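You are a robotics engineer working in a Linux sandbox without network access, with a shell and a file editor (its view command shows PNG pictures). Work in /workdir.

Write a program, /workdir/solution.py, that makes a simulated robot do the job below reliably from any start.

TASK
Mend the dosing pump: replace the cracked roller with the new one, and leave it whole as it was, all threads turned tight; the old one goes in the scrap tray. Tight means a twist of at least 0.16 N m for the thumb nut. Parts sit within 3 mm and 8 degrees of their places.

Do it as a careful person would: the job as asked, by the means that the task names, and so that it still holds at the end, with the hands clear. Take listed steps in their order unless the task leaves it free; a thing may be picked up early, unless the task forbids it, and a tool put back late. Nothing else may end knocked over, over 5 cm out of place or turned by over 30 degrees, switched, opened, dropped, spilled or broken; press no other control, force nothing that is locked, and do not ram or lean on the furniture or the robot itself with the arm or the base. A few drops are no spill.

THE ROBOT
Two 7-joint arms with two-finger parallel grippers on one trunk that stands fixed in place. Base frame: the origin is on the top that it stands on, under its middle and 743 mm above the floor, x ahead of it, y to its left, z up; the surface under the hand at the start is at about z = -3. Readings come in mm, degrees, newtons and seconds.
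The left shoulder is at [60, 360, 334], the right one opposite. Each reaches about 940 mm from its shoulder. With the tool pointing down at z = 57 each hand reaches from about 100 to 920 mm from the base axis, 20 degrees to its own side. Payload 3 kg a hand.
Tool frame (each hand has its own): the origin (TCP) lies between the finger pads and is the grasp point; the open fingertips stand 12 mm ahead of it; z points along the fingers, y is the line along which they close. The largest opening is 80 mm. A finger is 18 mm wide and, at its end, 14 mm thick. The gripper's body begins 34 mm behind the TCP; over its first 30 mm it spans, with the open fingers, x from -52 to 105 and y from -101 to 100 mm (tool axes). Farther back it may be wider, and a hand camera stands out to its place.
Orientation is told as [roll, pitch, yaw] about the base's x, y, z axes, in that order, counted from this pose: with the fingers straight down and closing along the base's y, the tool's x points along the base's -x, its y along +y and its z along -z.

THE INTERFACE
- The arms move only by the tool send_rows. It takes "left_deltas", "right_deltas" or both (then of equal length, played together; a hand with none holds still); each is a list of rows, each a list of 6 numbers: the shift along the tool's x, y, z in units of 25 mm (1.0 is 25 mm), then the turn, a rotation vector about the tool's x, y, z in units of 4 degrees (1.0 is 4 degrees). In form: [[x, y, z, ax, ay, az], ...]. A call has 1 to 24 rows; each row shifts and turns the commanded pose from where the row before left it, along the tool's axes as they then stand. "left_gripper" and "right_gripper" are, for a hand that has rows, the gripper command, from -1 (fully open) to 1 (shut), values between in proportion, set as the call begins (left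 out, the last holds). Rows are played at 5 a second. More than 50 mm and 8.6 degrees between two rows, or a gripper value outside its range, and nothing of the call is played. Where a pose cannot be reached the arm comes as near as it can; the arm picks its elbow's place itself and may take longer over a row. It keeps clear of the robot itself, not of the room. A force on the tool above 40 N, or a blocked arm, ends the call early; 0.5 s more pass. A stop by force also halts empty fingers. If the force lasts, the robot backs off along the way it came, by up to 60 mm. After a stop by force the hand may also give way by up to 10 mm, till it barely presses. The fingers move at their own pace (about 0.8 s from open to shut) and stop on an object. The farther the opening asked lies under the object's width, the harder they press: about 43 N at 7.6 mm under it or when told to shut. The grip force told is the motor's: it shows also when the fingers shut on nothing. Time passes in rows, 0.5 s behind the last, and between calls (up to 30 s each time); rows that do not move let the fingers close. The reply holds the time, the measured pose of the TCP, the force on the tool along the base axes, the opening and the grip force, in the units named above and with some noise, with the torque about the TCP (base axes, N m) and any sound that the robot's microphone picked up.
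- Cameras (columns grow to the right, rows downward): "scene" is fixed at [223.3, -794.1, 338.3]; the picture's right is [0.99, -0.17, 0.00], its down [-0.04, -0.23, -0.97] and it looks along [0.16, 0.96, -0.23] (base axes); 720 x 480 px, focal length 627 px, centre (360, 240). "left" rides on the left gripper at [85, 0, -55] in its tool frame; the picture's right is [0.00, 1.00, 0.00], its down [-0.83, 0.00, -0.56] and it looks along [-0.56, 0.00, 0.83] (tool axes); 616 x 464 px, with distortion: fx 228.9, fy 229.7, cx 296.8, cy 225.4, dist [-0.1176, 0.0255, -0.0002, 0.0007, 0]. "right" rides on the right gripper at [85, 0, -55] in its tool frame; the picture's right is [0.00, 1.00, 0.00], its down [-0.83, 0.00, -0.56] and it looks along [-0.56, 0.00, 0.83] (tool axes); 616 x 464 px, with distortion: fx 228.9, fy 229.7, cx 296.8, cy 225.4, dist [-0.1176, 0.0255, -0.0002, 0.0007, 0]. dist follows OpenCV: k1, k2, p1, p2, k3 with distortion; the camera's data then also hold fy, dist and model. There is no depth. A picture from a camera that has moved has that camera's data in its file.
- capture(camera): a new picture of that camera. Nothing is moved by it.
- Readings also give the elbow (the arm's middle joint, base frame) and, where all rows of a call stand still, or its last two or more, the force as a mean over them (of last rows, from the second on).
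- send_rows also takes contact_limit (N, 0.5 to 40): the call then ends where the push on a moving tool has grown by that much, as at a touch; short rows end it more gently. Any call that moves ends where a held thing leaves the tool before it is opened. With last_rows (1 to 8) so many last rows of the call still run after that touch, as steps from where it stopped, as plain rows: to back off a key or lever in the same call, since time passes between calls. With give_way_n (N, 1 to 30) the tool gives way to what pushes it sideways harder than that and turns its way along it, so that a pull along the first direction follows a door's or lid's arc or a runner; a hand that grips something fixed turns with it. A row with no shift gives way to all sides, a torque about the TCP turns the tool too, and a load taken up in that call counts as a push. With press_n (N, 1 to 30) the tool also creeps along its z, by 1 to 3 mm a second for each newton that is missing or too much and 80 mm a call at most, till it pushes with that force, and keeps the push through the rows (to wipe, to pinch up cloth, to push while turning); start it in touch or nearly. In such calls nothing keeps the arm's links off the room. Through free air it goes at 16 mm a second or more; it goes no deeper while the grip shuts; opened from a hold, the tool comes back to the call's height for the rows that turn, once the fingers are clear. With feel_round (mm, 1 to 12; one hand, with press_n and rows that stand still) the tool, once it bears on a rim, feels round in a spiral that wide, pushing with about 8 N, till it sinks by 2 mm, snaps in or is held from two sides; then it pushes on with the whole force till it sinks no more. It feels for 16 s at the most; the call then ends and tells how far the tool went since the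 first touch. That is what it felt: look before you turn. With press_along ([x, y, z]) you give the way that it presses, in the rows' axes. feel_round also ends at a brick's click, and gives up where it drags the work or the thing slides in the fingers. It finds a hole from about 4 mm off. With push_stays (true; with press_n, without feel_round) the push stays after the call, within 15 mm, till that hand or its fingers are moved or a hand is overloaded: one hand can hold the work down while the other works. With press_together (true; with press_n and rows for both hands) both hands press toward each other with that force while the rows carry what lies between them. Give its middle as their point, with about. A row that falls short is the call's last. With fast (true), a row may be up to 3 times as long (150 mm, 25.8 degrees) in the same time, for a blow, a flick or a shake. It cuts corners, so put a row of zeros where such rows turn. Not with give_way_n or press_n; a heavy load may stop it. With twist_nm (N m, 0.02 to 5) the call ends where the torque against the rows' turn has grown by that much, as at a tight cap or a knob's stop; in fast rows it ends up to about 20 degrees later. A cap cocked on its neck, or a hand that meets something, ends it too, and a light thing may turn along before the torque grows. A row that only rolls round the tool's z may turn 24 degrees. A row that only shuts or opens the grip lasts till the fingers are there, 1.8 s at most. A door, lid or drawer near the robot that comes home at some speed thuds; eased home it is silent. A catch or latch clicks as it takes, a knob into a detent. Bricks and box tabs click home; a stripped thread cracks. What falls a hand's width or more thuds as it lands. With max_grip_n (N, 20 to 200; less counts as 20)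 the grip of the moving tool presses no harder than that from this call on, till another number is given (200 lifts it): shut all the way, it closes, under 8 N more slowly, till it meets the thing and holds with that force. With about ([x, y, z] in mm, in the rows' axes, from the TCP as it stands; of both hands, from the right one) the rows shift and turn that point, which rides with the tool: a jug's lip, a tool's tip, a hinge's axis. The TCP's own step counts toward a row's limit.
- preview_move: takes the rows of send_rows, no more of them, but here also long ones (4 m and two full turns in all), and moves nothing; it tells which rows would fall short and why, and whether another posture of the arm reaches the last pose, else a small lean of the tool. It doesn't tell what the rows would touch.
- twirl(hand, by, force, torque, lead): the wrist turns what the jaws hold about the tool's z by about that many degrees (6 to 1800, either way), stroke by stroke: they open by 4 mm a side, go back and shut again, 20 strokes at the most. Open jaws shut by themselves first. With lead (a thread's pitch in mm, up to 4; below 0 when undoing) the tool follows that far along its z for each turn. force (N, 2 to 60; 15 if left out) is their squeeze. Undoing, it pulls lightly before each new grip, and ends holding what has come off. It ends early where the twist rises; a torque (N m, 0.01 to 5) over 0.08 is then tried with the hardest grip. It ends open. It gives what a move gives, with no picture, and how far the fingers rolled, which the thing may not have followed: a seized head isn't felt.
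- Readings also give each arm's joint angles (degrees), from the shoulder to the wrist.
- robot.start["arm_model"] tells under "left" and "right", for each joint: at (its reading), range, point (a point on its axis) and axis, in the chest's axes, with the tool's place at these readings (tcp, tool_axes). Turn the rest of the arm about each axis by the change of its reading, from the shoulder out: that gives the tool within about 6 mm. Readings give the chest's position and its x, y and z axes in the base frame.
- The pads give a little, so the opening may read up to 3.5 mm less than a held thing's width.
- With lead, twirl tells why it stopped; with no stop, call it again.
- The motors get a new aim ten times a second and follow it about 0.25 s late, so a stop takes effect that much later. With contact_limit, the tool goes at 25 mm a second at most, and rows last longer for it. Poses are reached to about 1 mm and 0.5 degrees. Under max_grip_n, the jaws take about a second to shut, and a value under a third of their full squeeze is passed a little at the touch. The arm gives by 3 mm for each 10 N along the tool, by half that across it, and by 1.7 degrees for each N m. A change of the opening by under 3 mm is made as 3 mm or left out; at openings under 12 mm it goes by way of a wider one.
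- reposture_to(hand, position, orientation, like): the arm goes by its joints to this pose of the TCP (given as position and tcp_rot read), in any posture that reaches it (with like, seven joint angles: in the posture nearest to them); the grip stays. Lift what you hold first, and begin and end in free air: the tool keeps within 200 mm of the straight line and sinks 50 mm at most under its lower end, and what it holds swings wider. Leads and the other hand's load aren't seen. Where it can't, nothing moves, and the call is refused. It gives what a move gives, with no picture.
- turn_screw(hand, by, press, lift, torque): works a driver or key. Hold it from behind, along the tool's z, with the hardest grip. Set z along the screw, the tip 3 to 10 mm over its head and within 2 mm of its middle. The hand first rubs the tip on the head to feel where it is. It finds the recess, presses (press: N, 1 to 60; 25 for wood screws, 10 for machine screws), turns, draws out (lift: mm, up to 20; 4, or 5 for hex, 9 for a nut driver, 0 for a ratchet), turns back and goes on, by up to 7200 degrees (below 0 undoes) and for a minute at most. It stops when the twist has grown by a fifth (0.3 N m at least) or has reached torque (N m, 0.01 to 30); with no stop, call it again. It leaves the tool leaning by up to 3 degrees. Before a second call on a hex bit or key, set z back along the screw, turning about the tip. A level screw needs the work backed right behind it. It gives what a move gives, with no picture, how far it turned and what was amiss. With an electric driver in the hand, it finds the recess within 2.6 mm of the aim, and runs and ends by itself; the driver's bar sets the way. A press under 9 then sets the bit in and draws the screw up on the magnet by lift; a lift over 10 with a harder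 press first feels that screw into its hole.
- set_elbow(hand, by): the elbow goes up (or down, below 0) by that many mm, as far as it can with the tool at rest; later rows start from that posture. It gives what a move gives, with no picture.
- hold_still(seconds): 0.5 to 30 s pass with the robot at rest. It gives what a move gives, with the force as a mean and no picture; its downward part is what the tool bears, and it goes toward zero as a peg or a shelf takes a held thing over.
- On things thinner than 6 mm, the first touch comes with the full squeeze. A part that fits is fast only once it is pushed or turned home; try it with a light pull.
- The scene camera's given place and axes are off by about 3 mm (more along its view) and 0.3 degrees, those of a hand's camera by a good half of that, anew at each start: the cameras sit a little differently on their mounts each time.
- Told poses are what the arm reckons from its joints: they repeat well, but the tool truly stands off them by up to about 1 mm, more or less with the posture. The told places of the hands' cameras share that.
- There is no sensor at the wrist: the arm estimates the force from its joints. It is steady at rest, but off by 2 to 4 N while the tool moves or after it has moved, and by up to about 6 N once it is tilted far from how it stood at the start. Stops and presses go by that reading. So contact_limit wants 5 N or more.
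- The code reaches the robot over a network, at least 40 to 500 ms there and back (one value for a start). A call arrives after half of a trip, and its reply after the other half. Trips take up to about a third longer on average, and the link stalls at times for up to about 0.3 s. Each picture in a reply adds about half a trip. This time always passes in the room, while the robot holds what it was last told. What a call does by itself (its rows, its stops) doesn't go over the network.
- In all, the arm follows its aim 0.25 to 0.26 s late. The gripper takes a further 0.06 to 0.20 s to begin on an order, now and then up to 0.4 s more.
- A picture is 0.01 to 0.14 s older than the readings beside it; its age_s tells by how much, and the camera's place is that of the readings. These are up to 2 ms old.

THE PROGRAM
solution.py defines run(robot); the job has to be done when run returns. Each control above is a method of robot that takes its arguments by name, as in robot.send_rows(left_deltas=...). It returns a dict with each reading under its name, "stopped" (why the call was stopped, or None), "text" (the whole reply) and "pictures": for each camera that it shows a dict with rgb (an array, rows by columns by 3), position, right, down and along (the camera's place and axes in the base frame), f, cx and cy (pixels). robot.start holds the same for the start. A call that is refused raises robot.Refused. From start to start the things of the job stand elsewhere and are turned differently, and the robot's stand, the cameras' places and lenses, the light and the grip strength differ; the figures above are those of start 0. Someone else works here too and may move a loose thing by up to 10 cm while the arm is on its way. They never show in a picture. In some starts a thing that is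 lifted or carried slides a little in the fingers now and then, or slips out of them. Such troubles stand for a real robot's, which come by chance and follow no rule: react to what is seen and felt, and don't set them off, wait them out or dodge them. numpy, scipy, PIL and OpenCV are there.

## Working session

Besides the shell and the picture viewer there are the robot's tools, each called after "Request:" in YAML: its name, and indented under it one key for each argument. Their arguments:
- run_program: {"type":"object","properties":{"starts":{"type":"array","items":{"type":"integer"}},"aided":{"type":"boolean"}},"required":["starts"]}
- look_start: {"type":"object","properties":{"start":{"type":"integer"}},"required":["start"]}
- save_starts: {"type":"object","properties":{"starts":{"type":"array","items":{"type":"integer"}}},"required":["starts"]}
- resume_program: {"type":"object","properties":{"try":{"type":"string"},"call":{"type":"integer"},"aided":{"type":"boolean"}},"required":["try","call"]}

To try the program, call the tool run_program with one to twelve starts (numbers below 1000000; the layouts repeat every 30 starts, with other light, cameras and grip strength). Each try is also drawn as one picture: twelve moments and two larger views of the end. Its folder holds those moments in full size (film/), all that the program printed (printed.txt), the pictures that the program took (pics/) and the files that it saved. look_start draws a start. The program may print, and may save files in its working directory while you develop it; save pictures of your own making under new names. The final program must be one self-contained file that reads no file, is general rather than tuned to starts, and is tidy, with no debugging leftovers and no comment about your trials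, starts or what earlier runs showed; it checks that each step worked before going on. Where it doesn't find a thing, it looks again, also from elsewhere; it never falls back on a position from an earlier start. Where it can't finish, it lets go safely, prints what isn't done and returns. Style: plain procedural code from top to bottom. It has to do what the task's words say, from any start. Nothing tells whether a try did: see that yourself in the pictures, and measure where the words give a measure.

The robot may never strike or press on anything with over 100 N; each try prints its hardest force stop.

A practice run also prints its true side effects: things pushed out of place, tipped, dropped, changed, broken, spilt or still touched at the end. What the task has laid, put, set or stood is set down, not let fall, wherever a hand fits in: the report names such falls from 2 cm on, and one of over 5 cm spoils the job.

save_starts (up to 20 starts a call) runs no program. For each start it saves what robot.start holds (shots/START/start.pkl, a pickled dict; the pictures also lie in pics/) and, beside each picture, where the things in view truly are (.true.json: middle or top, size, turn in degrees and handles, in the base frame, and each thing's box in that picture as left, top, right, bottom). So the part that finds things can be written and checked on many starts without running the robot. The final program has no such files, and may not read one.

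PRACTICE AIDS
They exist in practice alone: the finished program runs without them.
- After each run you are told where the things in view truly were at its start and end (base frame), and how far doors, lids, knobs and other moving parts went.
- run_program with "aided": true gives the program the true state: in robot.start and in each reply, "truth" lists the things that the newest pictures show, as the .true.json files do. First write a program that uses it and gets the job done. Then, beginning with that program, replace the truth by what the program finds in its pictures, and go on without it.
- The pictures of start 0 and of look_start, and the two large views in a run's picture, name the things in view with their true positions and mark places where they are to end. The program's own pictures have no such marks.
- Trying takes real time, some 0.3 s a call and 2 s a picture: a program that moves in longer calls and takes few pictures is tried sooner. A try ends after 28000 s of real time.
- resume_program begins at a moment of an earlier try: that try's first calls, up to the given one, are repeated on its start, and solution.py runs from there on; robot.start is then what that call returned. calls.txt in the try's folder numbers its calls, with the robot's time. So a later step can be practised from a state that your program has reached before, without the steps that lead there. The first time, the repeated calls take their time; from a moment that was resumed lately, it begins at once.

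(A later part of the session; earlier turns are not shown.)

```bash
cd /workdir/dev && cat src/d_hand.py
```

```text
# ---------------------------------------------------------------- picking up and setting down

def over_seat(part):
    return part.seat is not None and norm((part.p - part.seat)[:2]) < 3 and tilt_of(part.R[:, 2]) < 7


def in_yaw_range(yaw, period=360.0):
    """The yaws within the wrist's range that are the same as this one."""
    low, high = job.arm.yaws
    return np.arange(wrap(yaw, low + period / 2, period), high, period)


def grip_pose(part, axis, yaw, pitch, aside=0.0):
    """Where the TCP stands to grip the part, whose upper end lies toward axis, that far off the pads' middle."""
    across, _, ahead = tool_axes(yaw, pitch).T
    slant = norm(np.cross(axis, ahead))
    past_middle = -part.tip * job.scale * (1 - slant) + 7 * slant
    p = part.p + 3 * slant * axis + (past_middle - FINGERTIP) * ahead + aside * across
    corner = FINGERTIP * -ahead[2] + 9 * norm(ahead[:2])
    return at_height(p, max(p[2], part.p[2] - lowest(part, part.R) + corner + 1.5)), yaw, pitch


def backed_off(pose, distance):
    p, yaw, pitch = pose
    return p - distance * tool_axes(yaw, pitch)[:, 2], yaw, pitch


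def grip_choices(part):
    """(cost, axis, yaw, pitch): the ways to grip the part; those along its axis cost least."""
    axis, choices = part.R[:, 2], []
    tilt = tilt_of(axis)
    if tilt < 30:
        yaws = in_yaw_range(heading(part.R[:, 0]), 60) if part is job.plate else in_yaw_range(part.grip_yaw, 15)
        choices += [(3 * tilt + 3 * abs(pitch) + abs(yaw - part.grip_yaw) / 10, axis, yaw, pitch)
                    for yaw in yaws for pitch in (0, -15, 15, 30, 40)]
    if tilt >= 7:
        for end in [axis, -axis] if tilt > 60 and len(part.body) == 1 else [axis]:
            for turn, limit in ((0, PITCH_RANGE[1]), (180, PITCH_RANGE[0])):
                for yaw, share in itertools.product(in_yaw_range(heading(end) + turn), (1, 0.67, 0.33, 0)):
                    pitch = share * np.clip(limit, -tilt, tilt)
                    choices.append((tilt - abs(pitch) + abs(yaw) / 20, end, yaw, pitch))
    return choices


def choose_grip(part):
    """The best grip that has room and is within reach, as (axis, pose)."""
    if over_seat(part):
        return UP, grip_pose(part, UP, part.seat_grip_yaw, 0)
    points, blocks, ranked = hand_points(opening_for(part)), obstacles(but=part), []
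    for (cost, axis, yaw, pitch), aside in itertools.product(grip_choices(part), (0, -4, 4)):
        pose = grip_pose(part, axis, yaw, pitch, aside)
        room = gap(np.vstack([placed(points, pose), placed(points, backed_off(pose, 42))]), blocks)
        cost += 200 * sum(abs(yaw - bad[1]) + abs(pitch - bad[2]) < 25 and norm(pose[0] - bad[0]) < 20
                          for bad in job.failed_grips)
        cost += 4 * max(0, -slack(pose))
        if room > 0:
            ranked.append((cost + 8 * abs(aside) + 3 * max(0, 10 - room) + 30 * max(0, 3 - room), axis, pose))
    for _, axis, pose in sorted(ranked, key=lambda choice: choice[0])[:30]:
        if reachable(backed_off(pose, 42), pose):
            return axis, pose
    part.beyond = job.arm
    raise Trouble(f"there is no room to grip the {part.name}")


def still_there(part):
    """A last look before the fingers go down round the part."""
    view = look()
    if not in_sight(eye_of(view), part.p, 0.5 * min(part.radius, 14)):
        return True
    p = triangulate(part, [view], part.p, part.R, 8)
    p, _, likes = refine(part, [view], p, part.R, AXES[:2])
    return norm(p - part.p) < (3.5 if job.arm is job.main else 8) and likes[0] > 0.6 * SURE[part.colour]


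def note_hold(part):
    """Notes how the part sits in the closed fingers, which have centred and squared it."""
    p, R = measured()
    attitude = R.T @ part.R
    square = Rotation.align_vectors([attitude[:, 2] * [1, 0, 1]], [attitude[:, 2]])[0].as_matrix()
    job.held, part.fitted, part.beyond = part, False, None
    job.hold = SimpleNamespace(p=R.T @ (part.p - p) * [1, 0, 1], R=square @ attitude, pitch=job.pitch, bias=0)
    part.p, part.R = p + R @ job.hold.p, R @ job.hold.R


def go_round(part, pose):
    """Brings the open fingers to their grip pose, by feel and slowly at the end."""
    near = (job.p, job.yaw, job.pitch)
    way = route(near, backed_off(pose, 5), 4)[1:] + route(backed_off(pose, 5), pose, 1.3)[1:]
    if play(way, contact_limit=7):
        if norm(job.p - pose[0]) > 2.5:
            raise Trouble(f"the fingers have met something on the way to the {part.name}")
        pose = (at_height(pose[0], max(pose[0][2], job.p[2] + 0.5)), *pose[1:])
    settle(*pose)


def pick_up(part):
    """Grips the part and lifts it clear. Tells whether it was still where it had been seen."""
    set_jaws(opening_for(part))
    axis, pose = choose_grip(part)
    if axis @ part.R[:, 2] < 0:
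        part.R = part.R @ TOOL_DOWN
    travel(*backed_off(pose, 42))
    settle(*backed_off(pose, 34))
    if not part.fitted and not still_there(part):
        return False
    job.failed_grips.append(pose)
    go_round(part, pose)
    set_jaws(0)
    if abs(reading("width") - part.width * job.scale) > 3:
        set_jaws(opening_for(part))
        part.fitted = False
        raise Trouble(f"the fingers have missed the {part.name}")
    job.failed_grips.pop()
    note_hold(part)
    part.grip_yaw = pose[1]
    lift_clear()
    return True


def lift_clear():
    """Draws the part straight up, slowly at first: it may sit tight on a pin or in its seat."""
    start = job.p
    if job.held is not job.old and in_sight(placed(CAMERA, (start, job.yaw, job.pitch)), job.held.p, 8):
        job.hold.bias = seen_in_hand()
    move_freely(start + 12 * UP, step=2)
    move_freely(start + 32 * UP, step=5)


def upright_pitch():
    """The pitch of the tool at which the part in the hand stands upright."""
    return float(np.degrees(np.arctan2(job.hold.R[0, 2], -job.hold.R[2, 2])))


def seen_in_hand():
    """How much farther out of the fingers a picture shows the held part than it is thought to sit."""
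    part, view = job.held, look()
    mark = job.bore if part is job.new else part
    return max(np.arange(-5, 12, 0.25), key=lambda out: likeness(mark, view, part.p + out * view["tool"][:, 2], part.R))


def has_slid():
    """Looks whether the part has slid in the fingers, and if so notes how it sits now."""
    shift = seen_in_hand() - job.hold.bias
    if shift > 1.6:
        job.hold.p = job.hold.p + shift * UP
        take_in(job.reply)
    return shift > 1.6


def held_squarely():
    depth = FINGERTIP + job.held.tip * job.scale
    return abs(job.hold.pitch) + abs(upright_pitch()) < 4 and abs(job.hold.p[0]) < 2 and -3 < job.hold.p[2] - depth < 5.5


def pose_for(point, yaw, pitch):
    """The pose of the tool that brings the origin of the held part to that point."""
    return point - tool_axes(yaw, pitch) @ job.hold.p, yaw, pitch


def resting_pose(place, support, yaw, pitch):
    return pose_for(at_height(place, support + lowest(job.held, tool_axes(yaw, pitch) @ job.hold.R)), yaw, pitch)


def set_down(pose):
    """Lowers the held part till it touches, and lets go."""
    p, yaw, pitch = pose
    travel(p + 15 * UP, yaw, pitch)
    feel_down(p[2] - 10, p[2])
    part = job.held
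    let_go()
    if tilt_of(part.R[:, 2]) < 35:
        part.R = turned(heading(part.R[:, 0]))
    move_freely(*backed_off((job.p, yaw, pitch), 25), step=12)


def free_places(part):
    """Places on the bare table, near the pump but out of the way of the other things, the best first."""
    bare = cv2.distanceTransform((job.taken < 0.5).astype(np.uint8), cv2.DIST_L2, 5) * CELL
    reaches = np.array([distances_to(arm.shoulder) for arm in (job.arm, job.main)])
    cost = distances_to(job.pump) + np.maximum(0, 370 - reaches.min(0))
    cost += sum(np.maximum(0, 300 - distances_to(arm.shoulder)) for arm in job.arms)
    others = [(other.p, other is job.cover) for other in job.parts
              if other is not part and other.p is not None and not other.fitted]
    for p, tall in others + [(job.tray.p, False)]:
        apart = 170 if tall or part is job.cover else 90
        cost += 3 * np.maximum(0, apart - distances_to(p))
    cost += np.maximum(0, MAP_X - job.pump[0])
    usable = (bare > part.radius + 20) & (reaches.min(0) > 320) & (reaches.max(0) < 700) & (MAP_X > 190)
    return [place for place, value in peaks(np.where(usable, -cost, -np.inf), 150, 14) if value > -np.inf]


def lay_aside():
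    """Sets the held part down on the table: upright if the wrist can right it, else as it lay."""
    part, wanted = job.held, upright_pitch()
    pitch = np.clip(wanted, *PITCH_RANGE)
    later = [0]
    if abs(wanted - pitch) > 31:
        pitch, later = job.hold.pitch, [PITCH_RANGE[1]]
    hand, blocks = hand_points(opening_for(part)), obstacles()
    yaws = sorted(in_yaw_range(part.grip_yaw, 30),
                  key=lambda yaw: abs(yaw - part.grip_yaw) + abs(yaw + 40 * job.arm.side))[:6]
    for place, yaw in itertools.product(free_places(part), yaws):
        pose = resting_pose(place, job.table, yaw, pitch)
        cloud = [placed(hand, (pose[0], yaw, lean)) for lean in [pitch] + later] + [placed(held_points(), pose)]
        if slack(pose) > 0 and gap(np.vstack(cloud), blocks) > 15 and reachable((pose[0] + 15 * UP, yaw, pitch), pose):
            part.grip_yaw = yaw if job.arm is job.main else 0
            return set_down(pose)
    raise Trouble(f"there is no room to set the {part.name} down")


def arm_for(part):
    """The arm that gets at the part best."""
    if part.fitted or part.p is None:
        return job.main
    return min(job.arms, key=lambda arm: (arm is part.beyond, not WRIST_NEAR < reach(arm, part.p) < WRIST_FAR,
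                                          arm is not job.main))


def fetch(part):
    """Ends with the part in the main arm's hand, held any way round."""
    for _ in range(5):
        use_arm(arm_for(part))
        if not part.fitted:
            locate(part)
            if norm(part.p - job.tray.p) < 130:
                look_at_tray()
        if pick_up(part):
            if job.arm is job.main:
                return
            lay_aside()
    raise Trouble(f"the {part.name} doesn't stay where it was seen")


def bring_over_seat(part, entry):
    """Ends with the part held squarely, with its foot just over the nominal height entry above its seat."""
    for _ in range(8):
        if job.held is None:
            fetch(part)
        while held_squarely():
            yaw = part.seat_grip_yaw
            if part in (job.cover, job.plate):
                yaw = wrap(part.seat_yaw + job.yaw - heading(part.R[:, 0]), np.mean(job.arm.yaws))
                yaw = min(in_yaw_range(yaw, 120), key=lambda other: abs(other - yaw))
            point = at_height(part.seat, height(entry + part.foot))
            travel(*pose_for(point + 12 * UP, yaw, upright_pitch()))
            if not has_slid():
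                return settle(*pose_for(point + 3 * UP, yaw, upright_pitch()))
        lay_aside()
    raise Trouble(f"the {part.name} can't be held squarely")
```

```bash
cd /workdir/dev && cat src/e_job.py; cat src/z_harness.py; cat build.py ed.py
```

```text
# ---------------------------------------------------------------- the steps of the job

def survey():
    """Finds the pump, the leaflet, the scrap tray and, roughly, the new roller."""
    views = []
    for wider in (False, True):
        views += look_over_table(wider)
        map_table(views)
        if find_pump(views) and find_tray(views):
            job.table = job.cover.p[2] - job.cover.seat_height
            find_leaflet()
            job.new.p = next(iter(sightings(job.new, views)), None)
            job.main = max(job.arms, key=lambda arm: min(reach(arm, job.pump), reach(arm, job.tray.p) + 90))
            return
    raise Trouble("the pump or the scrap tray is nowhere to be seen")


def sight_knob():
    """Finds the knob and, from pictures with the hand turned differently, how far the camera is off its mount."""
    cover = job.cover
    views = [look_from(cover.p + 130 * UP, 0, 0)]
    for yaw in (-160 * job.arm.side, 0):
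        travel(cover.p + 42 * UP, yaw, 0)
        views.append(look())
    job.arm.camera_error = np.zeros(3)
    rows, values = [0.1 * np.eye(5)[2:]], [np.zeros(3)]
    for view in views:
        ray = line_of_sight(cover, view, cover.p, AXES, 12)
        if ray is None:
            raise Trouble("the cover's knob isn't in the picture")
        across = AXES - np.outer(ray, ray)
        rows.append(across @ np.c_[AXES[:, :2], -view["tool"]])
        values.append(across @ (eye_of(view) - cover.p))
    rough = np.linalg.lstsq(np.vstack(rows), np.concatenate(values), rcond=None)[0]

    def likes(u):
        job.arm.camera_error = u[2:]
        return [likeness(cover, view, cover.p + u[:2] @ AXES[:2], AXES) for view in views]

    best = rough + climb(lambda u: sum(likes(rough + u)), 5)
    if min(likes(best)) < 0.75 * SURE["dark"] or norm(job.arm.camera_error) > 9:
        job.arm.camera_error = np.zeros(3)
        raise Trouble("the cover's knob can't be made out")
    job.pump = at_height(cover.p[:2] + best[:2], 0)
    note_seat(cover, job.pump, 0, 0)


def touch(point):
    """Feels with the fingertips for the height of a surface that is thought to be at that point."""
    p = point + FINGERTIP * UP
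    travel(p + 20 * UP, 0, 0)
    settle(p + 15 * UP, 0, 0)
    if not feel_down(p[2] - 15, p[2] + 3) or abs(job.p[2] - p[2]) > 13:
        raise Trouble("the fingers don't find a surface where it was seen")
    z = job.p[2] - FINGERTIP
    move_freely(job.p + 10 * UP)
    return z


def measure_pump():
    """Finds the heights of the cover and of the table by touch."""
    cover, opening = job.cover, 54
    set_jaws(opening)
    top = touch(cover.p + (COVER_TOP - cover.seat_height) * UP)
    job.table = top - COVER_TOP
    hand, blocks = hand_points(opening), obstacles()
    bare = [at_height(place, job.table) for place in free_places(job.nut)
            if gap(placed(hand, (at_height(place, job.table + FINGERTIP), 0, 0)), blocks) > 15]
    if not bare:
        raise Trouble("there is no room to feel for the table")
    table = touch(bare[0])
    job.table, job.scale = table, (top - table) / COVER_TOP
    cover.p = at_height(cover.p, height(cover.seat_height))


def note_seat(part, place, yaw, grip_yaw):
    part.seat, part.seat_yaw = at_height(place, height(part.seat_height)), yaw
    part.p, part.R, part.fitted = part.seat, turned(yaw), True
    part.seat_grip_yaw = part.grip_yaw = grip_yaw


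def take_off(part):
    """Takes a part off the pump and lays it on the table."""
    if job.held is None:
        if not part.fitted:
            locate(part)
            if support_at(part.p) == job.table:
                return
        fetch(part)
    lay_aside()


def take_cover_off():
    take_off(job.cover)


def sight_on_axis(part, views, turns=()):
    """The pose of a part that sits on the pump's axis, if the pictures show it there."""
    start = at_height(job.pump, height(part.seat_height))
    R = max((turned(yaw) for yaw in (range(0, 120, 10) if part is job.plate else [0])),
            key=lambda R: sum(likeness(part, view, start, R) for view in views))
    p, R, likes = refine(part, views, triangulate(part, views, start, R, 6), R, AXES, turns)
    if np.median(likes) < SURE[part.colour] or norm((p - start)[:2]) > 2.5:
        raise Trouble(f"the {part.name} isn't to be seen on the pump")
    return p, R


def twirl(**options):
    job.reply = job.robot.twirl(hand=job.arm.name, **options)
    rebase()
    return job.reply["stopped"] or ""


def nut_rise():
    """Looks how far the nut between the open fingers stands over its seat."""
    view, nut = look(), job.nut
    guess = max((nut.seat + rise * UP for rise in range(-2, 13)), key=lambda p: likeness(nut, view, p, AXES))
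    p, _, likes = refine(nut, [view], guess, AXES, [UP, view["tool"][:, 1]])
    if likes[0] < SURE["yellow"] or norm((p - nut.seat)[:2]) > 2.5:
        nut.fitted = False
        raise Trouble("the thumb nut has left the stud")
    nut.p = at_height(nut.seat, p[2])
    return proud_by(nut)


def reach_for_nut():
    pose = grip_pose(job.nut, UP, job.nut.seat_grip_yaw, 0)
    if norm(job.p - pose[0]) < 8:
        return settle(pose[0], np.clip(job.yaw, *job.arm.yaws), 0)
    set_jaws(opening_for(job.nut))
    travel(*backed_off(pose, 22))
    settle(*backed_off(pose, 16))
    go_round(job.nut, pose)


def unscrew_nut():
    """Turns the nut off the stud and ends holding it."""
    nut = job.nut
    for _ in range(9):
        reach_for_nut()
        if "come off" in twirl(by=-1500, force=30, torque=1.0, lead=-THREAD_PITCH):
            nut.p = at_height(measured()[0], job.p[2] - FINGERTIP - nut.tip * job.scale)
            note_hold(nut)
            return lift_clear()
        nut_rise()
    raise Trouble("the thumb nut doesn't come off")


def take_nut_off():
    nut = job.nut
    if nut.seat is None:
        p, _ = sight_on_axis(nut, look_closely(at_height(job.pump, height(nut.seat_height))))
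        job.pump = at_height((job.pump + p) / 2, 0)
        note_seat(nut, job.pump, 0, 0)
    if nut.fitted:
        unscrew_nut()
    take_off(nut)


def take_plate_off():
    plate = job.plate
    if plate.seat is None:
        p, R = sight_on_axis(plate, look_closely(at_height(job.pump, height(plate.seat_height))), [UP])
        yaw = heading(R[:, 0])
        note_seat(plate, p, yaw, wrap(yaw, -45 * job.arm.side, 120))
        job.pins = [at_height(p + PIN_CIRCLE * job.scale * toward(yaw + turn), height(job.old.seat_height))
                    for turn in (0, 120, 240)]
    take_off(plate)


def find_cracked_roller():
    """The cracked roller is the discoloured one."""
    views = look_closely(at_height(job.pump, height(job.old.seat_height)))
    face = job.scale * disc(7, 11, 11)[0][None]
    stains = [np.mean([np.median(sample(view, "warmth", pin + face) - 0.3 * sample(view, "light", pin + face))
                       for view in views]) for pin in job.pins]
    if max(stains) - np.median(stains) < 0.15:
        raise Trouble("the cracked roller can't be told from the others")
    pin = job.pins[np.argmax(stains)]
    yaw = wrap(heading(job.pump - pin), -60 * job.arm.side, 180)
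    note_seat(job.old, pin, 0, yaw)
    job.new.seat, job.new.seat_grip_yaw = job.old.seat, yaw


def look_at_tray():
    """Finds the tray again from close by, as it may have been moved."""
    for _ in range(4):
        last = job.tray.p
        yaw, pitch = stance(last)
        if not find_tray([look_from(at_height(last, height(190)) - (45 - 3 * pitch) * toward(yaw), yaw, pitch)]):
            find_tray(look_over_table())
        elif norm(job.tray.p - last) < 10:
            return
    raise Trouble("the scrap tray is nowhere to be seen")


def in_tray(part):
    inside = np.abs(turned(job.tray.yaw).T @ (part.p - job.tray.p))[:2] < job.tray.half - 5
    return inside.all() and part.p[2] < height(24)


def lower_into_tray():
    hand, blocks = hand_points(opening_for(job.old)), obstacles()
    yaws = sorted(in_yaw_range(0, 30), key=abs)
    for pitch, yaw in itertools.product((0, 15, -15, 28, -28, 40), yaws):
        pose = resting_pose(job.tray.p, height(4), yaw, pitch)
        if slack(pose) > 0 and gap(placed(hand, pose), blocks) > 5 and reachable((pose[0] + 15 * UP, yaw, pitch), pose):
            return set_down(pose)
    raise Trouble("the hand can't get into the scrap tray")


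def scrap_cracked_roller():
    old = job.old
    for _ in range(4):
        if job.held is None and not old.fitted:
            locate(old)
            look_at_tray()
            if in_tray(old):
                return
        if job.held is None:
            fetch(old)
        look_at_tray()
        lower_into_tray()
    raise Trouble("the cracked roller isn't in the scrap tray")


def proud_by(part):
    """How far the part in the hand still stands over its seat."""
    return part.p[2] - part.seat[2]


def lower_to(part, proud):
    """Lowers the held part till it stands that far over its seat, or touches."""
    z = job.p[2] - proud_by(part) + proud
    feel_down(z, max(z, job.p[2] - proud_by(part)), 9)


def feed_on(part, proud, enough):
    """Lowers the held part toward its seat. Where it lands on an edge above enough, it tries round about."""
    start, yaw, pitch = job.p, job.yaw, job.pitch
    for radius, way in [(0, 0), *itertools.product((1.2, 2.5), (180, 60, 300, 0, 120, 240))]:
        settle(start + radius * toward(way), yaw, pitch)
        lower_to(part, proud)
        if proud_by(part) < enough:
            return
        move_freely(at_height(job.p, start[2]), step=4)
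    raise Trouble(f"the {part.name} doesn't find the way onto its seat")


def push_home(part, newtons):
    press(newtons, rows=10)
    if proud_by(part) > 3:
        raise Trouble(f"the {part.name} doesn't go onto its seat")
    let_go()
    check_seated(part)


def check_seated(part):
    """Looks whether the part that was let go sits at its place."""
    part.p, part.R = part.seat, turned(part.seat_yaw)
    views = look_closely(part.seat)
    p, _, likes = refine(part, views, triangulate(part, views, part.p, part.R, 5), part.R, AXES)
    if norm(p - part.seat) > 3 or np.median(likes) < 0.7 * SURE[part.colour]:
        raise Trouble(f"the {part.name} doesn't sit at its place")
    part.fitted = True


def fit_new_roller():
    """On its pin, the roller's foot is tilted inward so that it passes the tube instead of landing on it."""
    new = job.new
    bring_over_seat(new, PIN_TOP)
    yaw, pitch = job.yaw, job.pitch
    feed_on(new, 11, 18)
    inward = np.sign(toward(yaw) @ (job.pump - new.seat))
    move(*pose_for(new.p, yaw, pitch - 5 * inward), contact_limit=15)
    lower_to(new, 2.5)
    press(12)
    move(*pose_for(new.p, yaw, pitch - inward), contact_limit=15)
    push_home(new, 12)


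def refit_plate():
    plate = job.plate
    bring_over_seat(plate, STUD_TOP)
    yaw = job.yaw
    feed_on(plate, -3, 10)
    for turn in (3, -3, 6, -6):
        if proud_by(plate) > 2.5:
            move(job.p + 2 * UP, yaw + turn, contact_limit=15)
            lower_to(plate, -3)
    push_home(plate, 15)


def twist_on_nut():
    """Turns the nut on with the hardest grip. The twist that it stands is what the reading drops by on letting go."""
    reach_for_nut()
    set_jaws(0)
    move(job.p, job.yaw - 6)
    move(job.p, job.yaw - 6)
    take_in(job.robot.hold_still(seconds=0.5))
    loaded = reading("ft_torque")[2]
    set_jaws(opening_for(job.nut))
    return loaded - reading("ft_torque")[2]


def screw_nut_on():
    nut = job.nut
    if not nut.fitted:
        bring_over_seat(nut, STUD_TOP)
        if not feel_down(job.p[2] - 12, job.p[2] - 3, 8):
            raise Trouble("the thumb nut doesn't meet the stud")
        job.held, nut.fitted = None, True
    for calls in range(8):
        if reading("width") > nut.width * job.scale + 5:
            reach_for_nut()
        stopped = twirl(by=1800, force=15, torque=NUT_TORQUE, lead=THREAD_PITCH)
        rise = nut_rise()
        if "torque asked" in stopped and rise < 2 and any(twist_on_nut() > 0.2 for _ in range(4)):
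            return check_seated(nut)
        if calls > 0 and rise > 7.5:
            nut.fitted = False
            raise Trouble("the thumb nut doesn't take the thread")
    raise Trouble("the thumb nut doesn't come tight")


def refit_cover():
    cover = job.cover
    bring_over_seat(cover, RING_TOP)
    feed_on(cover, -2, 4.5)
    press(30, rows=12)
    if "snap" not in job.reply["text"] and proud_by(cover) > 0.7:
        raise Trouble("the cover doesn't snap home")
    let_go()
    check_seated(cover)


def draw_back():
    """Frees the hand after a step has gone wrong."""
    rebase()
    with contextlib.suppress(OutOfReach):
        move(job.p + 30 * UP, step=5)
    if job.held:
        lay_aside()


def carry_out(step):
    """Tries a step till it works. Tells whether it did."""
    for _ in range(6):
        try:
            if job.tangled:
                draw_back()
                job.tangled = False
            use_arm(job.main)
            step()
            return True
        except (Trouble, job.robot.Refused) as trouble:
            print(f"Trying again: {trouble}.")
            job.tangled = True
    return False


def retire():
    """Takes the hand away from the work."""
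    move_freely(at_height(job.p, max(job.p[2], job.table + 240)))


def run(robot):
    left, right = make_arm("left", 1), make_arm("right", -1)
    job.__dict__.update(robot=robot, reply=robot.start, arms=[left, right], main=left, arm=right,
                        held=None, tangled=False, failed_grips=[],
                        scale=1.0, table=0.0, pump=None, pins=[], leaflet=[], tray=None)
    make_parts()
    rebase()
    steps = [("finding the things on the table", survey),
             ("measuring the pump", measure_pump),
             ("finding the pump's axis", sight_knob),
             ("taking the cover off", take_cover_off),
             ("taking the thumb nut off", take_nut_off),
             ("taking the rotor plate off", take_plate_off),
             ("finding the cracked roller", find_cracked_roller),
             ("putting the cracked roller in the scrap tray", scrap_cracked_roller),
             ("fitting the new roller", fit_new_roller),
             ("putting the rotor plate back", refit_plate),
             ("screwing the thumb nut tight", screw_nut_on),
             ("putting the cover back", refit_cover)]
    while steps and carry_out(steps[0][1]):
        steps.pop(0)
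    carry_out(retire)
    print("Not done: " + ", ".join(task for task, _ in steps) + "." if steps else "The pump is mended.")


# ================= practice harness (not in the final file)
import pickle as _pk, time as _time, traceback as _tb, sys as _sys, functools as _ft
_L = open('log.txt', 'w'); _T = {}; _REC = []; _SNAP = []; _N = SimpleNamespace(all=0, calls=0, pics=0, depth=0, clock=0)
def _log(*a):
    _L.write('  ' * _N.depth + ' '.join(str(x) for x in a) + '\n'); _L.flush()
def _r(x, n=1): return np.round(np.asarray(x, float), n).tolist()
_NAMES = {'cover': 'pump cover'}
def _truth_origin(part):
    t = _T.get(_NAMES.get(part.name, part.name))
    if not t: return None
    c = np.array(t['centre'])
    if part.name == 'cover' and t['tilt'] < 20: c[2] = t['foot_top_z'][1] - 6 * job.scale
    if part.name == 'rotor plate': c = c - 4.2 * job.scale * toward(t['yaw'] - 90)
    return c, t['tilt'], t['yaw']
class _Proxy:
    def __init__(s, robot):
        s._r = robot; s.start = robot.start; s.Refused = robot.Refused
    def __getattr__(s, name):
        def call(**kw):
            r = getattr(s._r, name)(**kw)
            _N.all += 1
            if name != 'preview_move': _N.calls += 1
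            for t in r.get('truth') or []: _T[t['name']] = t
            rec = {k: v for k, v in r.items() if k != 'pictures'}
            if name == 'capture':
                _N.pics += 1
                pic = dict(r['pictures'][job.arm.name]); cv2.imwrite('v%03d.png' % _N.pics, pic.pop('rgb')[..., ::-1]); rec['pic'] = pic; rec['n'] = _N.pics
                rec['R'] = measured()[1]; rec['width'] = job.reply[job.arm.name + '_width']; rec['tcp'] = measured()[0]
                rec['state'] = dict(arm=job.arm.name, white=job.arm.white, table_tint=job.arm.table_tint, camera_error=job.arm.camera_error.copy(), scale=job.scale, table=job.table)
                _log('. pic', _N.pics, 'call', _N.calls)
            elif name == 'preview_move':
                if 'short' in r['text']: _log('. preview', len(kw[job.arm.name + '_deltas']), r['text'][:130].replace('\n', ' '))
            else:
                _N.clock = r['clock']
                ex = [l for l in r['text'].split('\n') if not l.startswith(('left_', 'right_', 'chest', 'clock', 'left joints', 'right joints', 'stops so far'))]
                o = {k.split('_')[-1]: round(float(v), 2) for k, v in kw.items() if np.isscalar(v) and k != 'hand'}
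                h = ''
                if job.held and r.get('truth') and any(t['name'] == _NAMES.get(job.held.name, job.held.name) for t in r['truth']):
                    c, ti, ya = _truth_origin(job.held); R = Rotation.from_euler('xyz', r[job.arm.name + '_tcp_rot'], degrees=True).as_matrix() @ TOOL_DOWN
                    h = 'HOLD %s err %s tilt %s' % (job.held.name, _r(R.T @ (c - r[job.arm.name + '_position']) - job.hold.p), ti)
                _log('. %d %.0fs' % (_N.calls, r['clock']), job.arm.name[0].upper(), name[:5], len(kw.get(job.arm.name + '_deltas', [])), o or '', r[job.arm.name + '_position'], r[job.arm.name + '_tcp_rot'], 'q%s' % _r(r[job.arm.name + '_joint angles'], 0)[:3] if abs(r[job.arm.name + '_joint angles'][2]) > 40 else '', 'F', _r(r.get(job.arm.name + '_mean force', r[job.arm.name + '_contact_force']), 0), 'w', r[job.arm.name + '_width'], 'T%s' % r[job.arm.name + '_ft_torque'][2] if name == 'hold_still' or 'twist_nm' in kw else '', ex or '', h)
            _REC.append((name, rec))
            return r
        return call
def _fmt(a):
    if isinstance(a, SimpleNamespace): return getattr(a, 'name', 'ns')
    if isinstance(a, np.ndarray): return str(_r(a)) if a.size <= 6 else 'R(t%.1f y%.1f)' % (tilt_of(a[:, 2]), heading(a[:, 0])) if a.shape == (3, 3) else 'arr'
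    if isinstance(a, (list, tuple)): return '[' + ','.join(_fmt(x) for x in a[:4]) + ']'
    if isinstance(a, dict): return 'view'
    if isinstance(a, float): return '%.2f' % a
    return getattr(a, '__name__', str(a))
def _trace(name):
    f = globals()[name]
    @_ft.wraps(f)
    def g(*a, **k):
        tag = ''
        if _N.depth == 0 or name in ('feed_on', 'pick_up', 'lay_aside', 'locate', 'check_seated'):
            st = {k: v for k, v in job.__dict__.items() if k not in ('robot', 'reply')}
            _SNAP.append((_N.all, name, _pk.dumps(st))); tag = '@%d' % _N.all
        _log('>', name, *[_fmt(x) for x in a], tag); _N.depth += 1; t0 = _time.process_time()
        try:
            out = f(*a, **k)
        except Trouble as e:
            _log('!! TROUBLE', e); raise
        finally:
            _N.depth -= 1
        extra = ''
        part = a[0] if a and isinstance(a[0], SimpleNamespace) else job.cover if name in ('sight_knob', 'survey') else None
        if part is not None and part.p is not None and name in ('pin_down', 'note_seat', 'sight_knob', 'survey', 'check_seated', 'bring_over_seat', 'feed_on') and _truth_origin(part):
            c, ti, ya = _truth_origin(part); extra = 'EST %s %s err %s truetilt %s' % (part.name, _r(part.p), _r(part.p - c), ti)
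        if name in ('sight_knob', 'survey'): extra += ' scale %.3f table %.1f cam %s' % (job.scale, job.table, _r(job.arm.camera_error))
        if out is not None or extra: _log('<', name, _fmt(out), extra)
        return out
    globals()[name] = g
for _n in _TRACED: _trace(_n)
_run = run
def run(robot):
    proxy = _Proxy(robot)
    try:
        _before(proxy)
        _resumed(proxy) if _resumed else _run(proxy)
    except Exception:
        _log(_tb.format_exc()); print(_tb.format_exc()[-700:])
    print('clock', _N.clock, 'cpu %.0f' % _time.process_time())
    _pk.dump(_REC, open('rec.pkl', 'wb')); _pk.dump(_SNAP, open('snap.pkl', 'wb'))
_resumed = None

import sys,glob,re
core=''.join(open(f).read() for f in sorted(glob.glob('/workdir/dev/src/[a-y]_*.py')))
if sys.argv[1]=='debug':
    names='edge_homeward survey measure_pump sight_knob take_cover_off take_nut_off take_plate_off find_cracked_roller scrap_cracked_roller fit_new_roller refit_plate screw_nut_on refit_cover retire locate pin_down exact_pose sightings choose_grip still_there pick_up seen_in_hand has_slid twist_on_nut touch lay_aside set_down bring_over_seat feed_on push_home straighten_arm check_seated nut_rise sight_on_axis note_seat look_at_tray find_tray refine draw_back'.split()
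    extra=''.join(open(f).read() for f in sys.argv[2:])
    defs=set(re.findall(r'^def (\w+)',core,re.M))
    core+='\n_TRACED=%r\ndef _before(robot): pass\n'%[n for n in names if n in defs]+open('/workdir/dev/src/z_harness.py').read()+extra
open('/workdir/solution.py','w').write(core)
compile(core,'solution.py','exec')
def sub(f,a,b):
    s=open('/workdir/dev/src/'+f).read(); assert s.count(a)==1,(f,a,s.count(a)); open('/workdir/dev/src/'+f,'w').write(s.replace(a,b))
def setf(f,name,new):
    import re
    s=open('/workdir/dev/src/'+f).read()
    m=re.search(r'^def %s\(.*?(?=^def |^# ----|^class |\Z)'%name,s,re.M|re.S); assert m,name
    tail='\n\n\n' if m.end()<len(s) else '\n'
    open('/workdir/dev/src/'+f,'w').write(s[:m.start()]+(new.strip('\n')+tail if new.strip() else '')+s[m.end():])

A,B,C,D,J='a_base.py','b_see.py','c_move.py','d_hand.py','e_job.py'
```

```bash
cd /workdir && cp -r dev/src dev/src_bak2 && python dev/build.py debug && cat dev/sumr.py dev/off.py dev/resume.py dev/lg.sh dev/t11.py
```

```text
# sumr.py runprefix : short account of each try
import sys,glob,re
for d in sorted(glob.glob('/workdir/dev/runs/%s_start*'%sys.argv[1]),key=lambda s:int(s.split('start')[-1])):
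    L=open(d+'/log.txt').read().split('\n'); out=[]; prev=''
    for l in L:
        s=l.strip()
        if 'TROUBLE' in s and s!=prev: out.append('  '+s[3:])
        elif s.startswith('< has_slid True') or s.startswith('< still_there False') or s.startswith('> straighten') or s.startswith('< pin_down False') or 'Error' in s: out.append('  '+s[:110])
        elif 'passed its limit' in s: out.append('  '+re.sub(r"\['.*(passed its limit at \d+ N).*",r'\1',s)[:170])
        elif s.startswith('< feed_on') or s.startswith('< bring_over_seat'):
            e=eval(re.search(r'err (\[.*?\])',s)[1])
            if s.startswith('< bring') and max(abs(e[0]),abs(e[1]))>1.6: out.append('  '+s[:120])
        prev=s
    print(d.split('/')[-1],'|',' '.join(open(d+'/printed.txt').read().strip().split('\n')[-2:])[:200]); 
    for o in out: print(o)
import sys,pickle,time,glob,json,numpy as np,cv2
sys.path.insert(0,'/workdir/dev')
from mont import montage
from lay import truth
for f in sorted(glob.glob('/workdir/dev/src/[a-y]_*.py')): exec(compile(open(f).read(),f,'exec'))
def reset():
    job.__dict__.clear(); job.scale=1.0; job.table=0.0; job.arms=[make_arm('left',1),make_arm('right',-1)]; job.arm=job.main=job.arms[0]; job.held=None; job.tray=None; job.pins=[]; job.leaflet=[]; job.pump=None; job.failed_grips=[]; make_parts()
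def pv(path):
    r=pickle.load(open(path,'rb')); pic=list(r['pictures'].values())[0]
    R=Rotation.from_euler('xyz',r['left_tcp_rot'],degrees=True).as_matrix()@TOOL_DOWN
    if job.arm.white is None: learn_colours(pic)
    v=make_view(pic,R,r['left_width']); v['truth']={t['name']:t for t in r.get('truth') or []}; v['tcp']=np.array(r['left_position']); return v
def overlay(part,v,p,R,sc=3,m=14):
    a=window(part,v,p,R,m)
    if a is None: return np.zeros((10,10,3),np.uint8)
    im=cv2.resize(v['rgb'][a][...,::-1].copy(),None,fx=sc,fy=sc,interpolation=cv2.INTER_CUBIC)
    for c,_,_ in part.pieces:
        uv=(project(v,job.scale*c@R.T+p)-(a[1].start,a[0].start)+.5)*sc-.5
        cv2.polylines(im,[cv2.convexHull((uv*16).astype(np.int32))],True,(0,255,0),1,cv2.LINE_AA,4)
    return im
def recs(run):
    return pickle.load(open(run+'/rec.pkl','rb'))
def rv(run,n,rec=None):
    rec=rec or recs(run)
    T={}
    for name,r in rec:
        for t in r.get('truth') or []: T[t['name']]=t
        if name=='capture' and r['n']==n: break
    pic=dict(r['pic'],rgb=cv2.imread(f'{run}/v{n:03d}.png')[...,::-1].copy())
    st=r['state']; job.arm=job.arms[st.get('arm')=='right']
    if st['white'] is None: learn_colours(pic)
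    else: job.arm.white,job.arm.table_tint=st['white'],st['table_tint']
    job.arm.camera_error,job.scale,job.table=st['camera_error'],st['scale'],st['table']
    v=make_view(pic,r['R'],r['width']); v['truth']=dict(T); v['tcp']=r['tcp']; return v
def crop(v,p,key='rgb',h=45,sc=3):
    u=project(v,p)[0].round().astype(int)
    im=v[key]
    im=im[...,::-1] if key=='rgb' else np.dstack([np.clip(im*255,0,255).astype(np.uint8)]*3)
    im=cv2.copyMakeBorder(np.ascontiguousarray(im),h,h,h,h,cv2.BORDER_CONSTANT)
    return cv2.resize(im[u[1]:u[1]+2*h,u[0]:u[0]+2*h],None,fx=sc,fy=sc,interpolation=cv2.INTER_CUBIC)
# resume.py run call bodyfile : builds a debug solution that restores the job state and runs the body
import sys,pickle,base64,zlib,subprocess
run,call,body=sys.argv[1],int(sys.argv[2]),sys.argv[3]
snap=[s for s in pickle.load(open(f'/workdir/dev/runs/{run}/snap.pkl','rb')) if s[0]==call][-1]
code='''
import base64, zlib
def _resumed(robot):
    job.__dict__.update(_pk.loads(zlib.decompress(base64.b64decode(%r))))
    job.robot = robot; job.reply = robot.hold_still(seconds=0.5)
'''%base64.b64encode(zlib.compress(snap[2])).decode()+''.join('    '+l for l in open(body))
open('/tmp/extra.py','w').write(code)
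subprocess.run(['python','/workdir/dev/build.py','debug','/tmp/extra.py'],check=True); print(snap[:2])
#!/bin/bash
# lg.sh run from_pattern nlines
grep -v -E "\. pic|> refine|< refine" runs/$1/log.txt | sed -e 's/; the commanded pose now.*got"/"/; s/stopped in row \([0-9]*\) (left hand): the force on the tool changed by as much as was asked/TOUCH r\1/; s/send_ //; s/contact_limit/cl/; s/left_gripper/g/; s/^ *//' | awk -v p="$2" -v n=$3 -v k=${4:-1} '$0~p{c++} c>=k{print; if(++m>=n) exit}' | cut -c1-${5:-230}
import pickle,sys,numpy as np
rec=pickle.load(open(sys.argv[1]+'/rec.pkl','rb'))
last={};n=0
for name,r in rec:
    if name!='preview_move': n+=1
    for t in r.get('truth') or []:
        if t['name'] in sys.argv[2:]:
            k=(tuple(t['centre']),t['tilt'],t['yaw'])
            if last.get(t['name'])!=k: print(n,name,t['name'],k,r.get('left_position'),r.get('left_tcp_rot')); last[t['name']]=k
```

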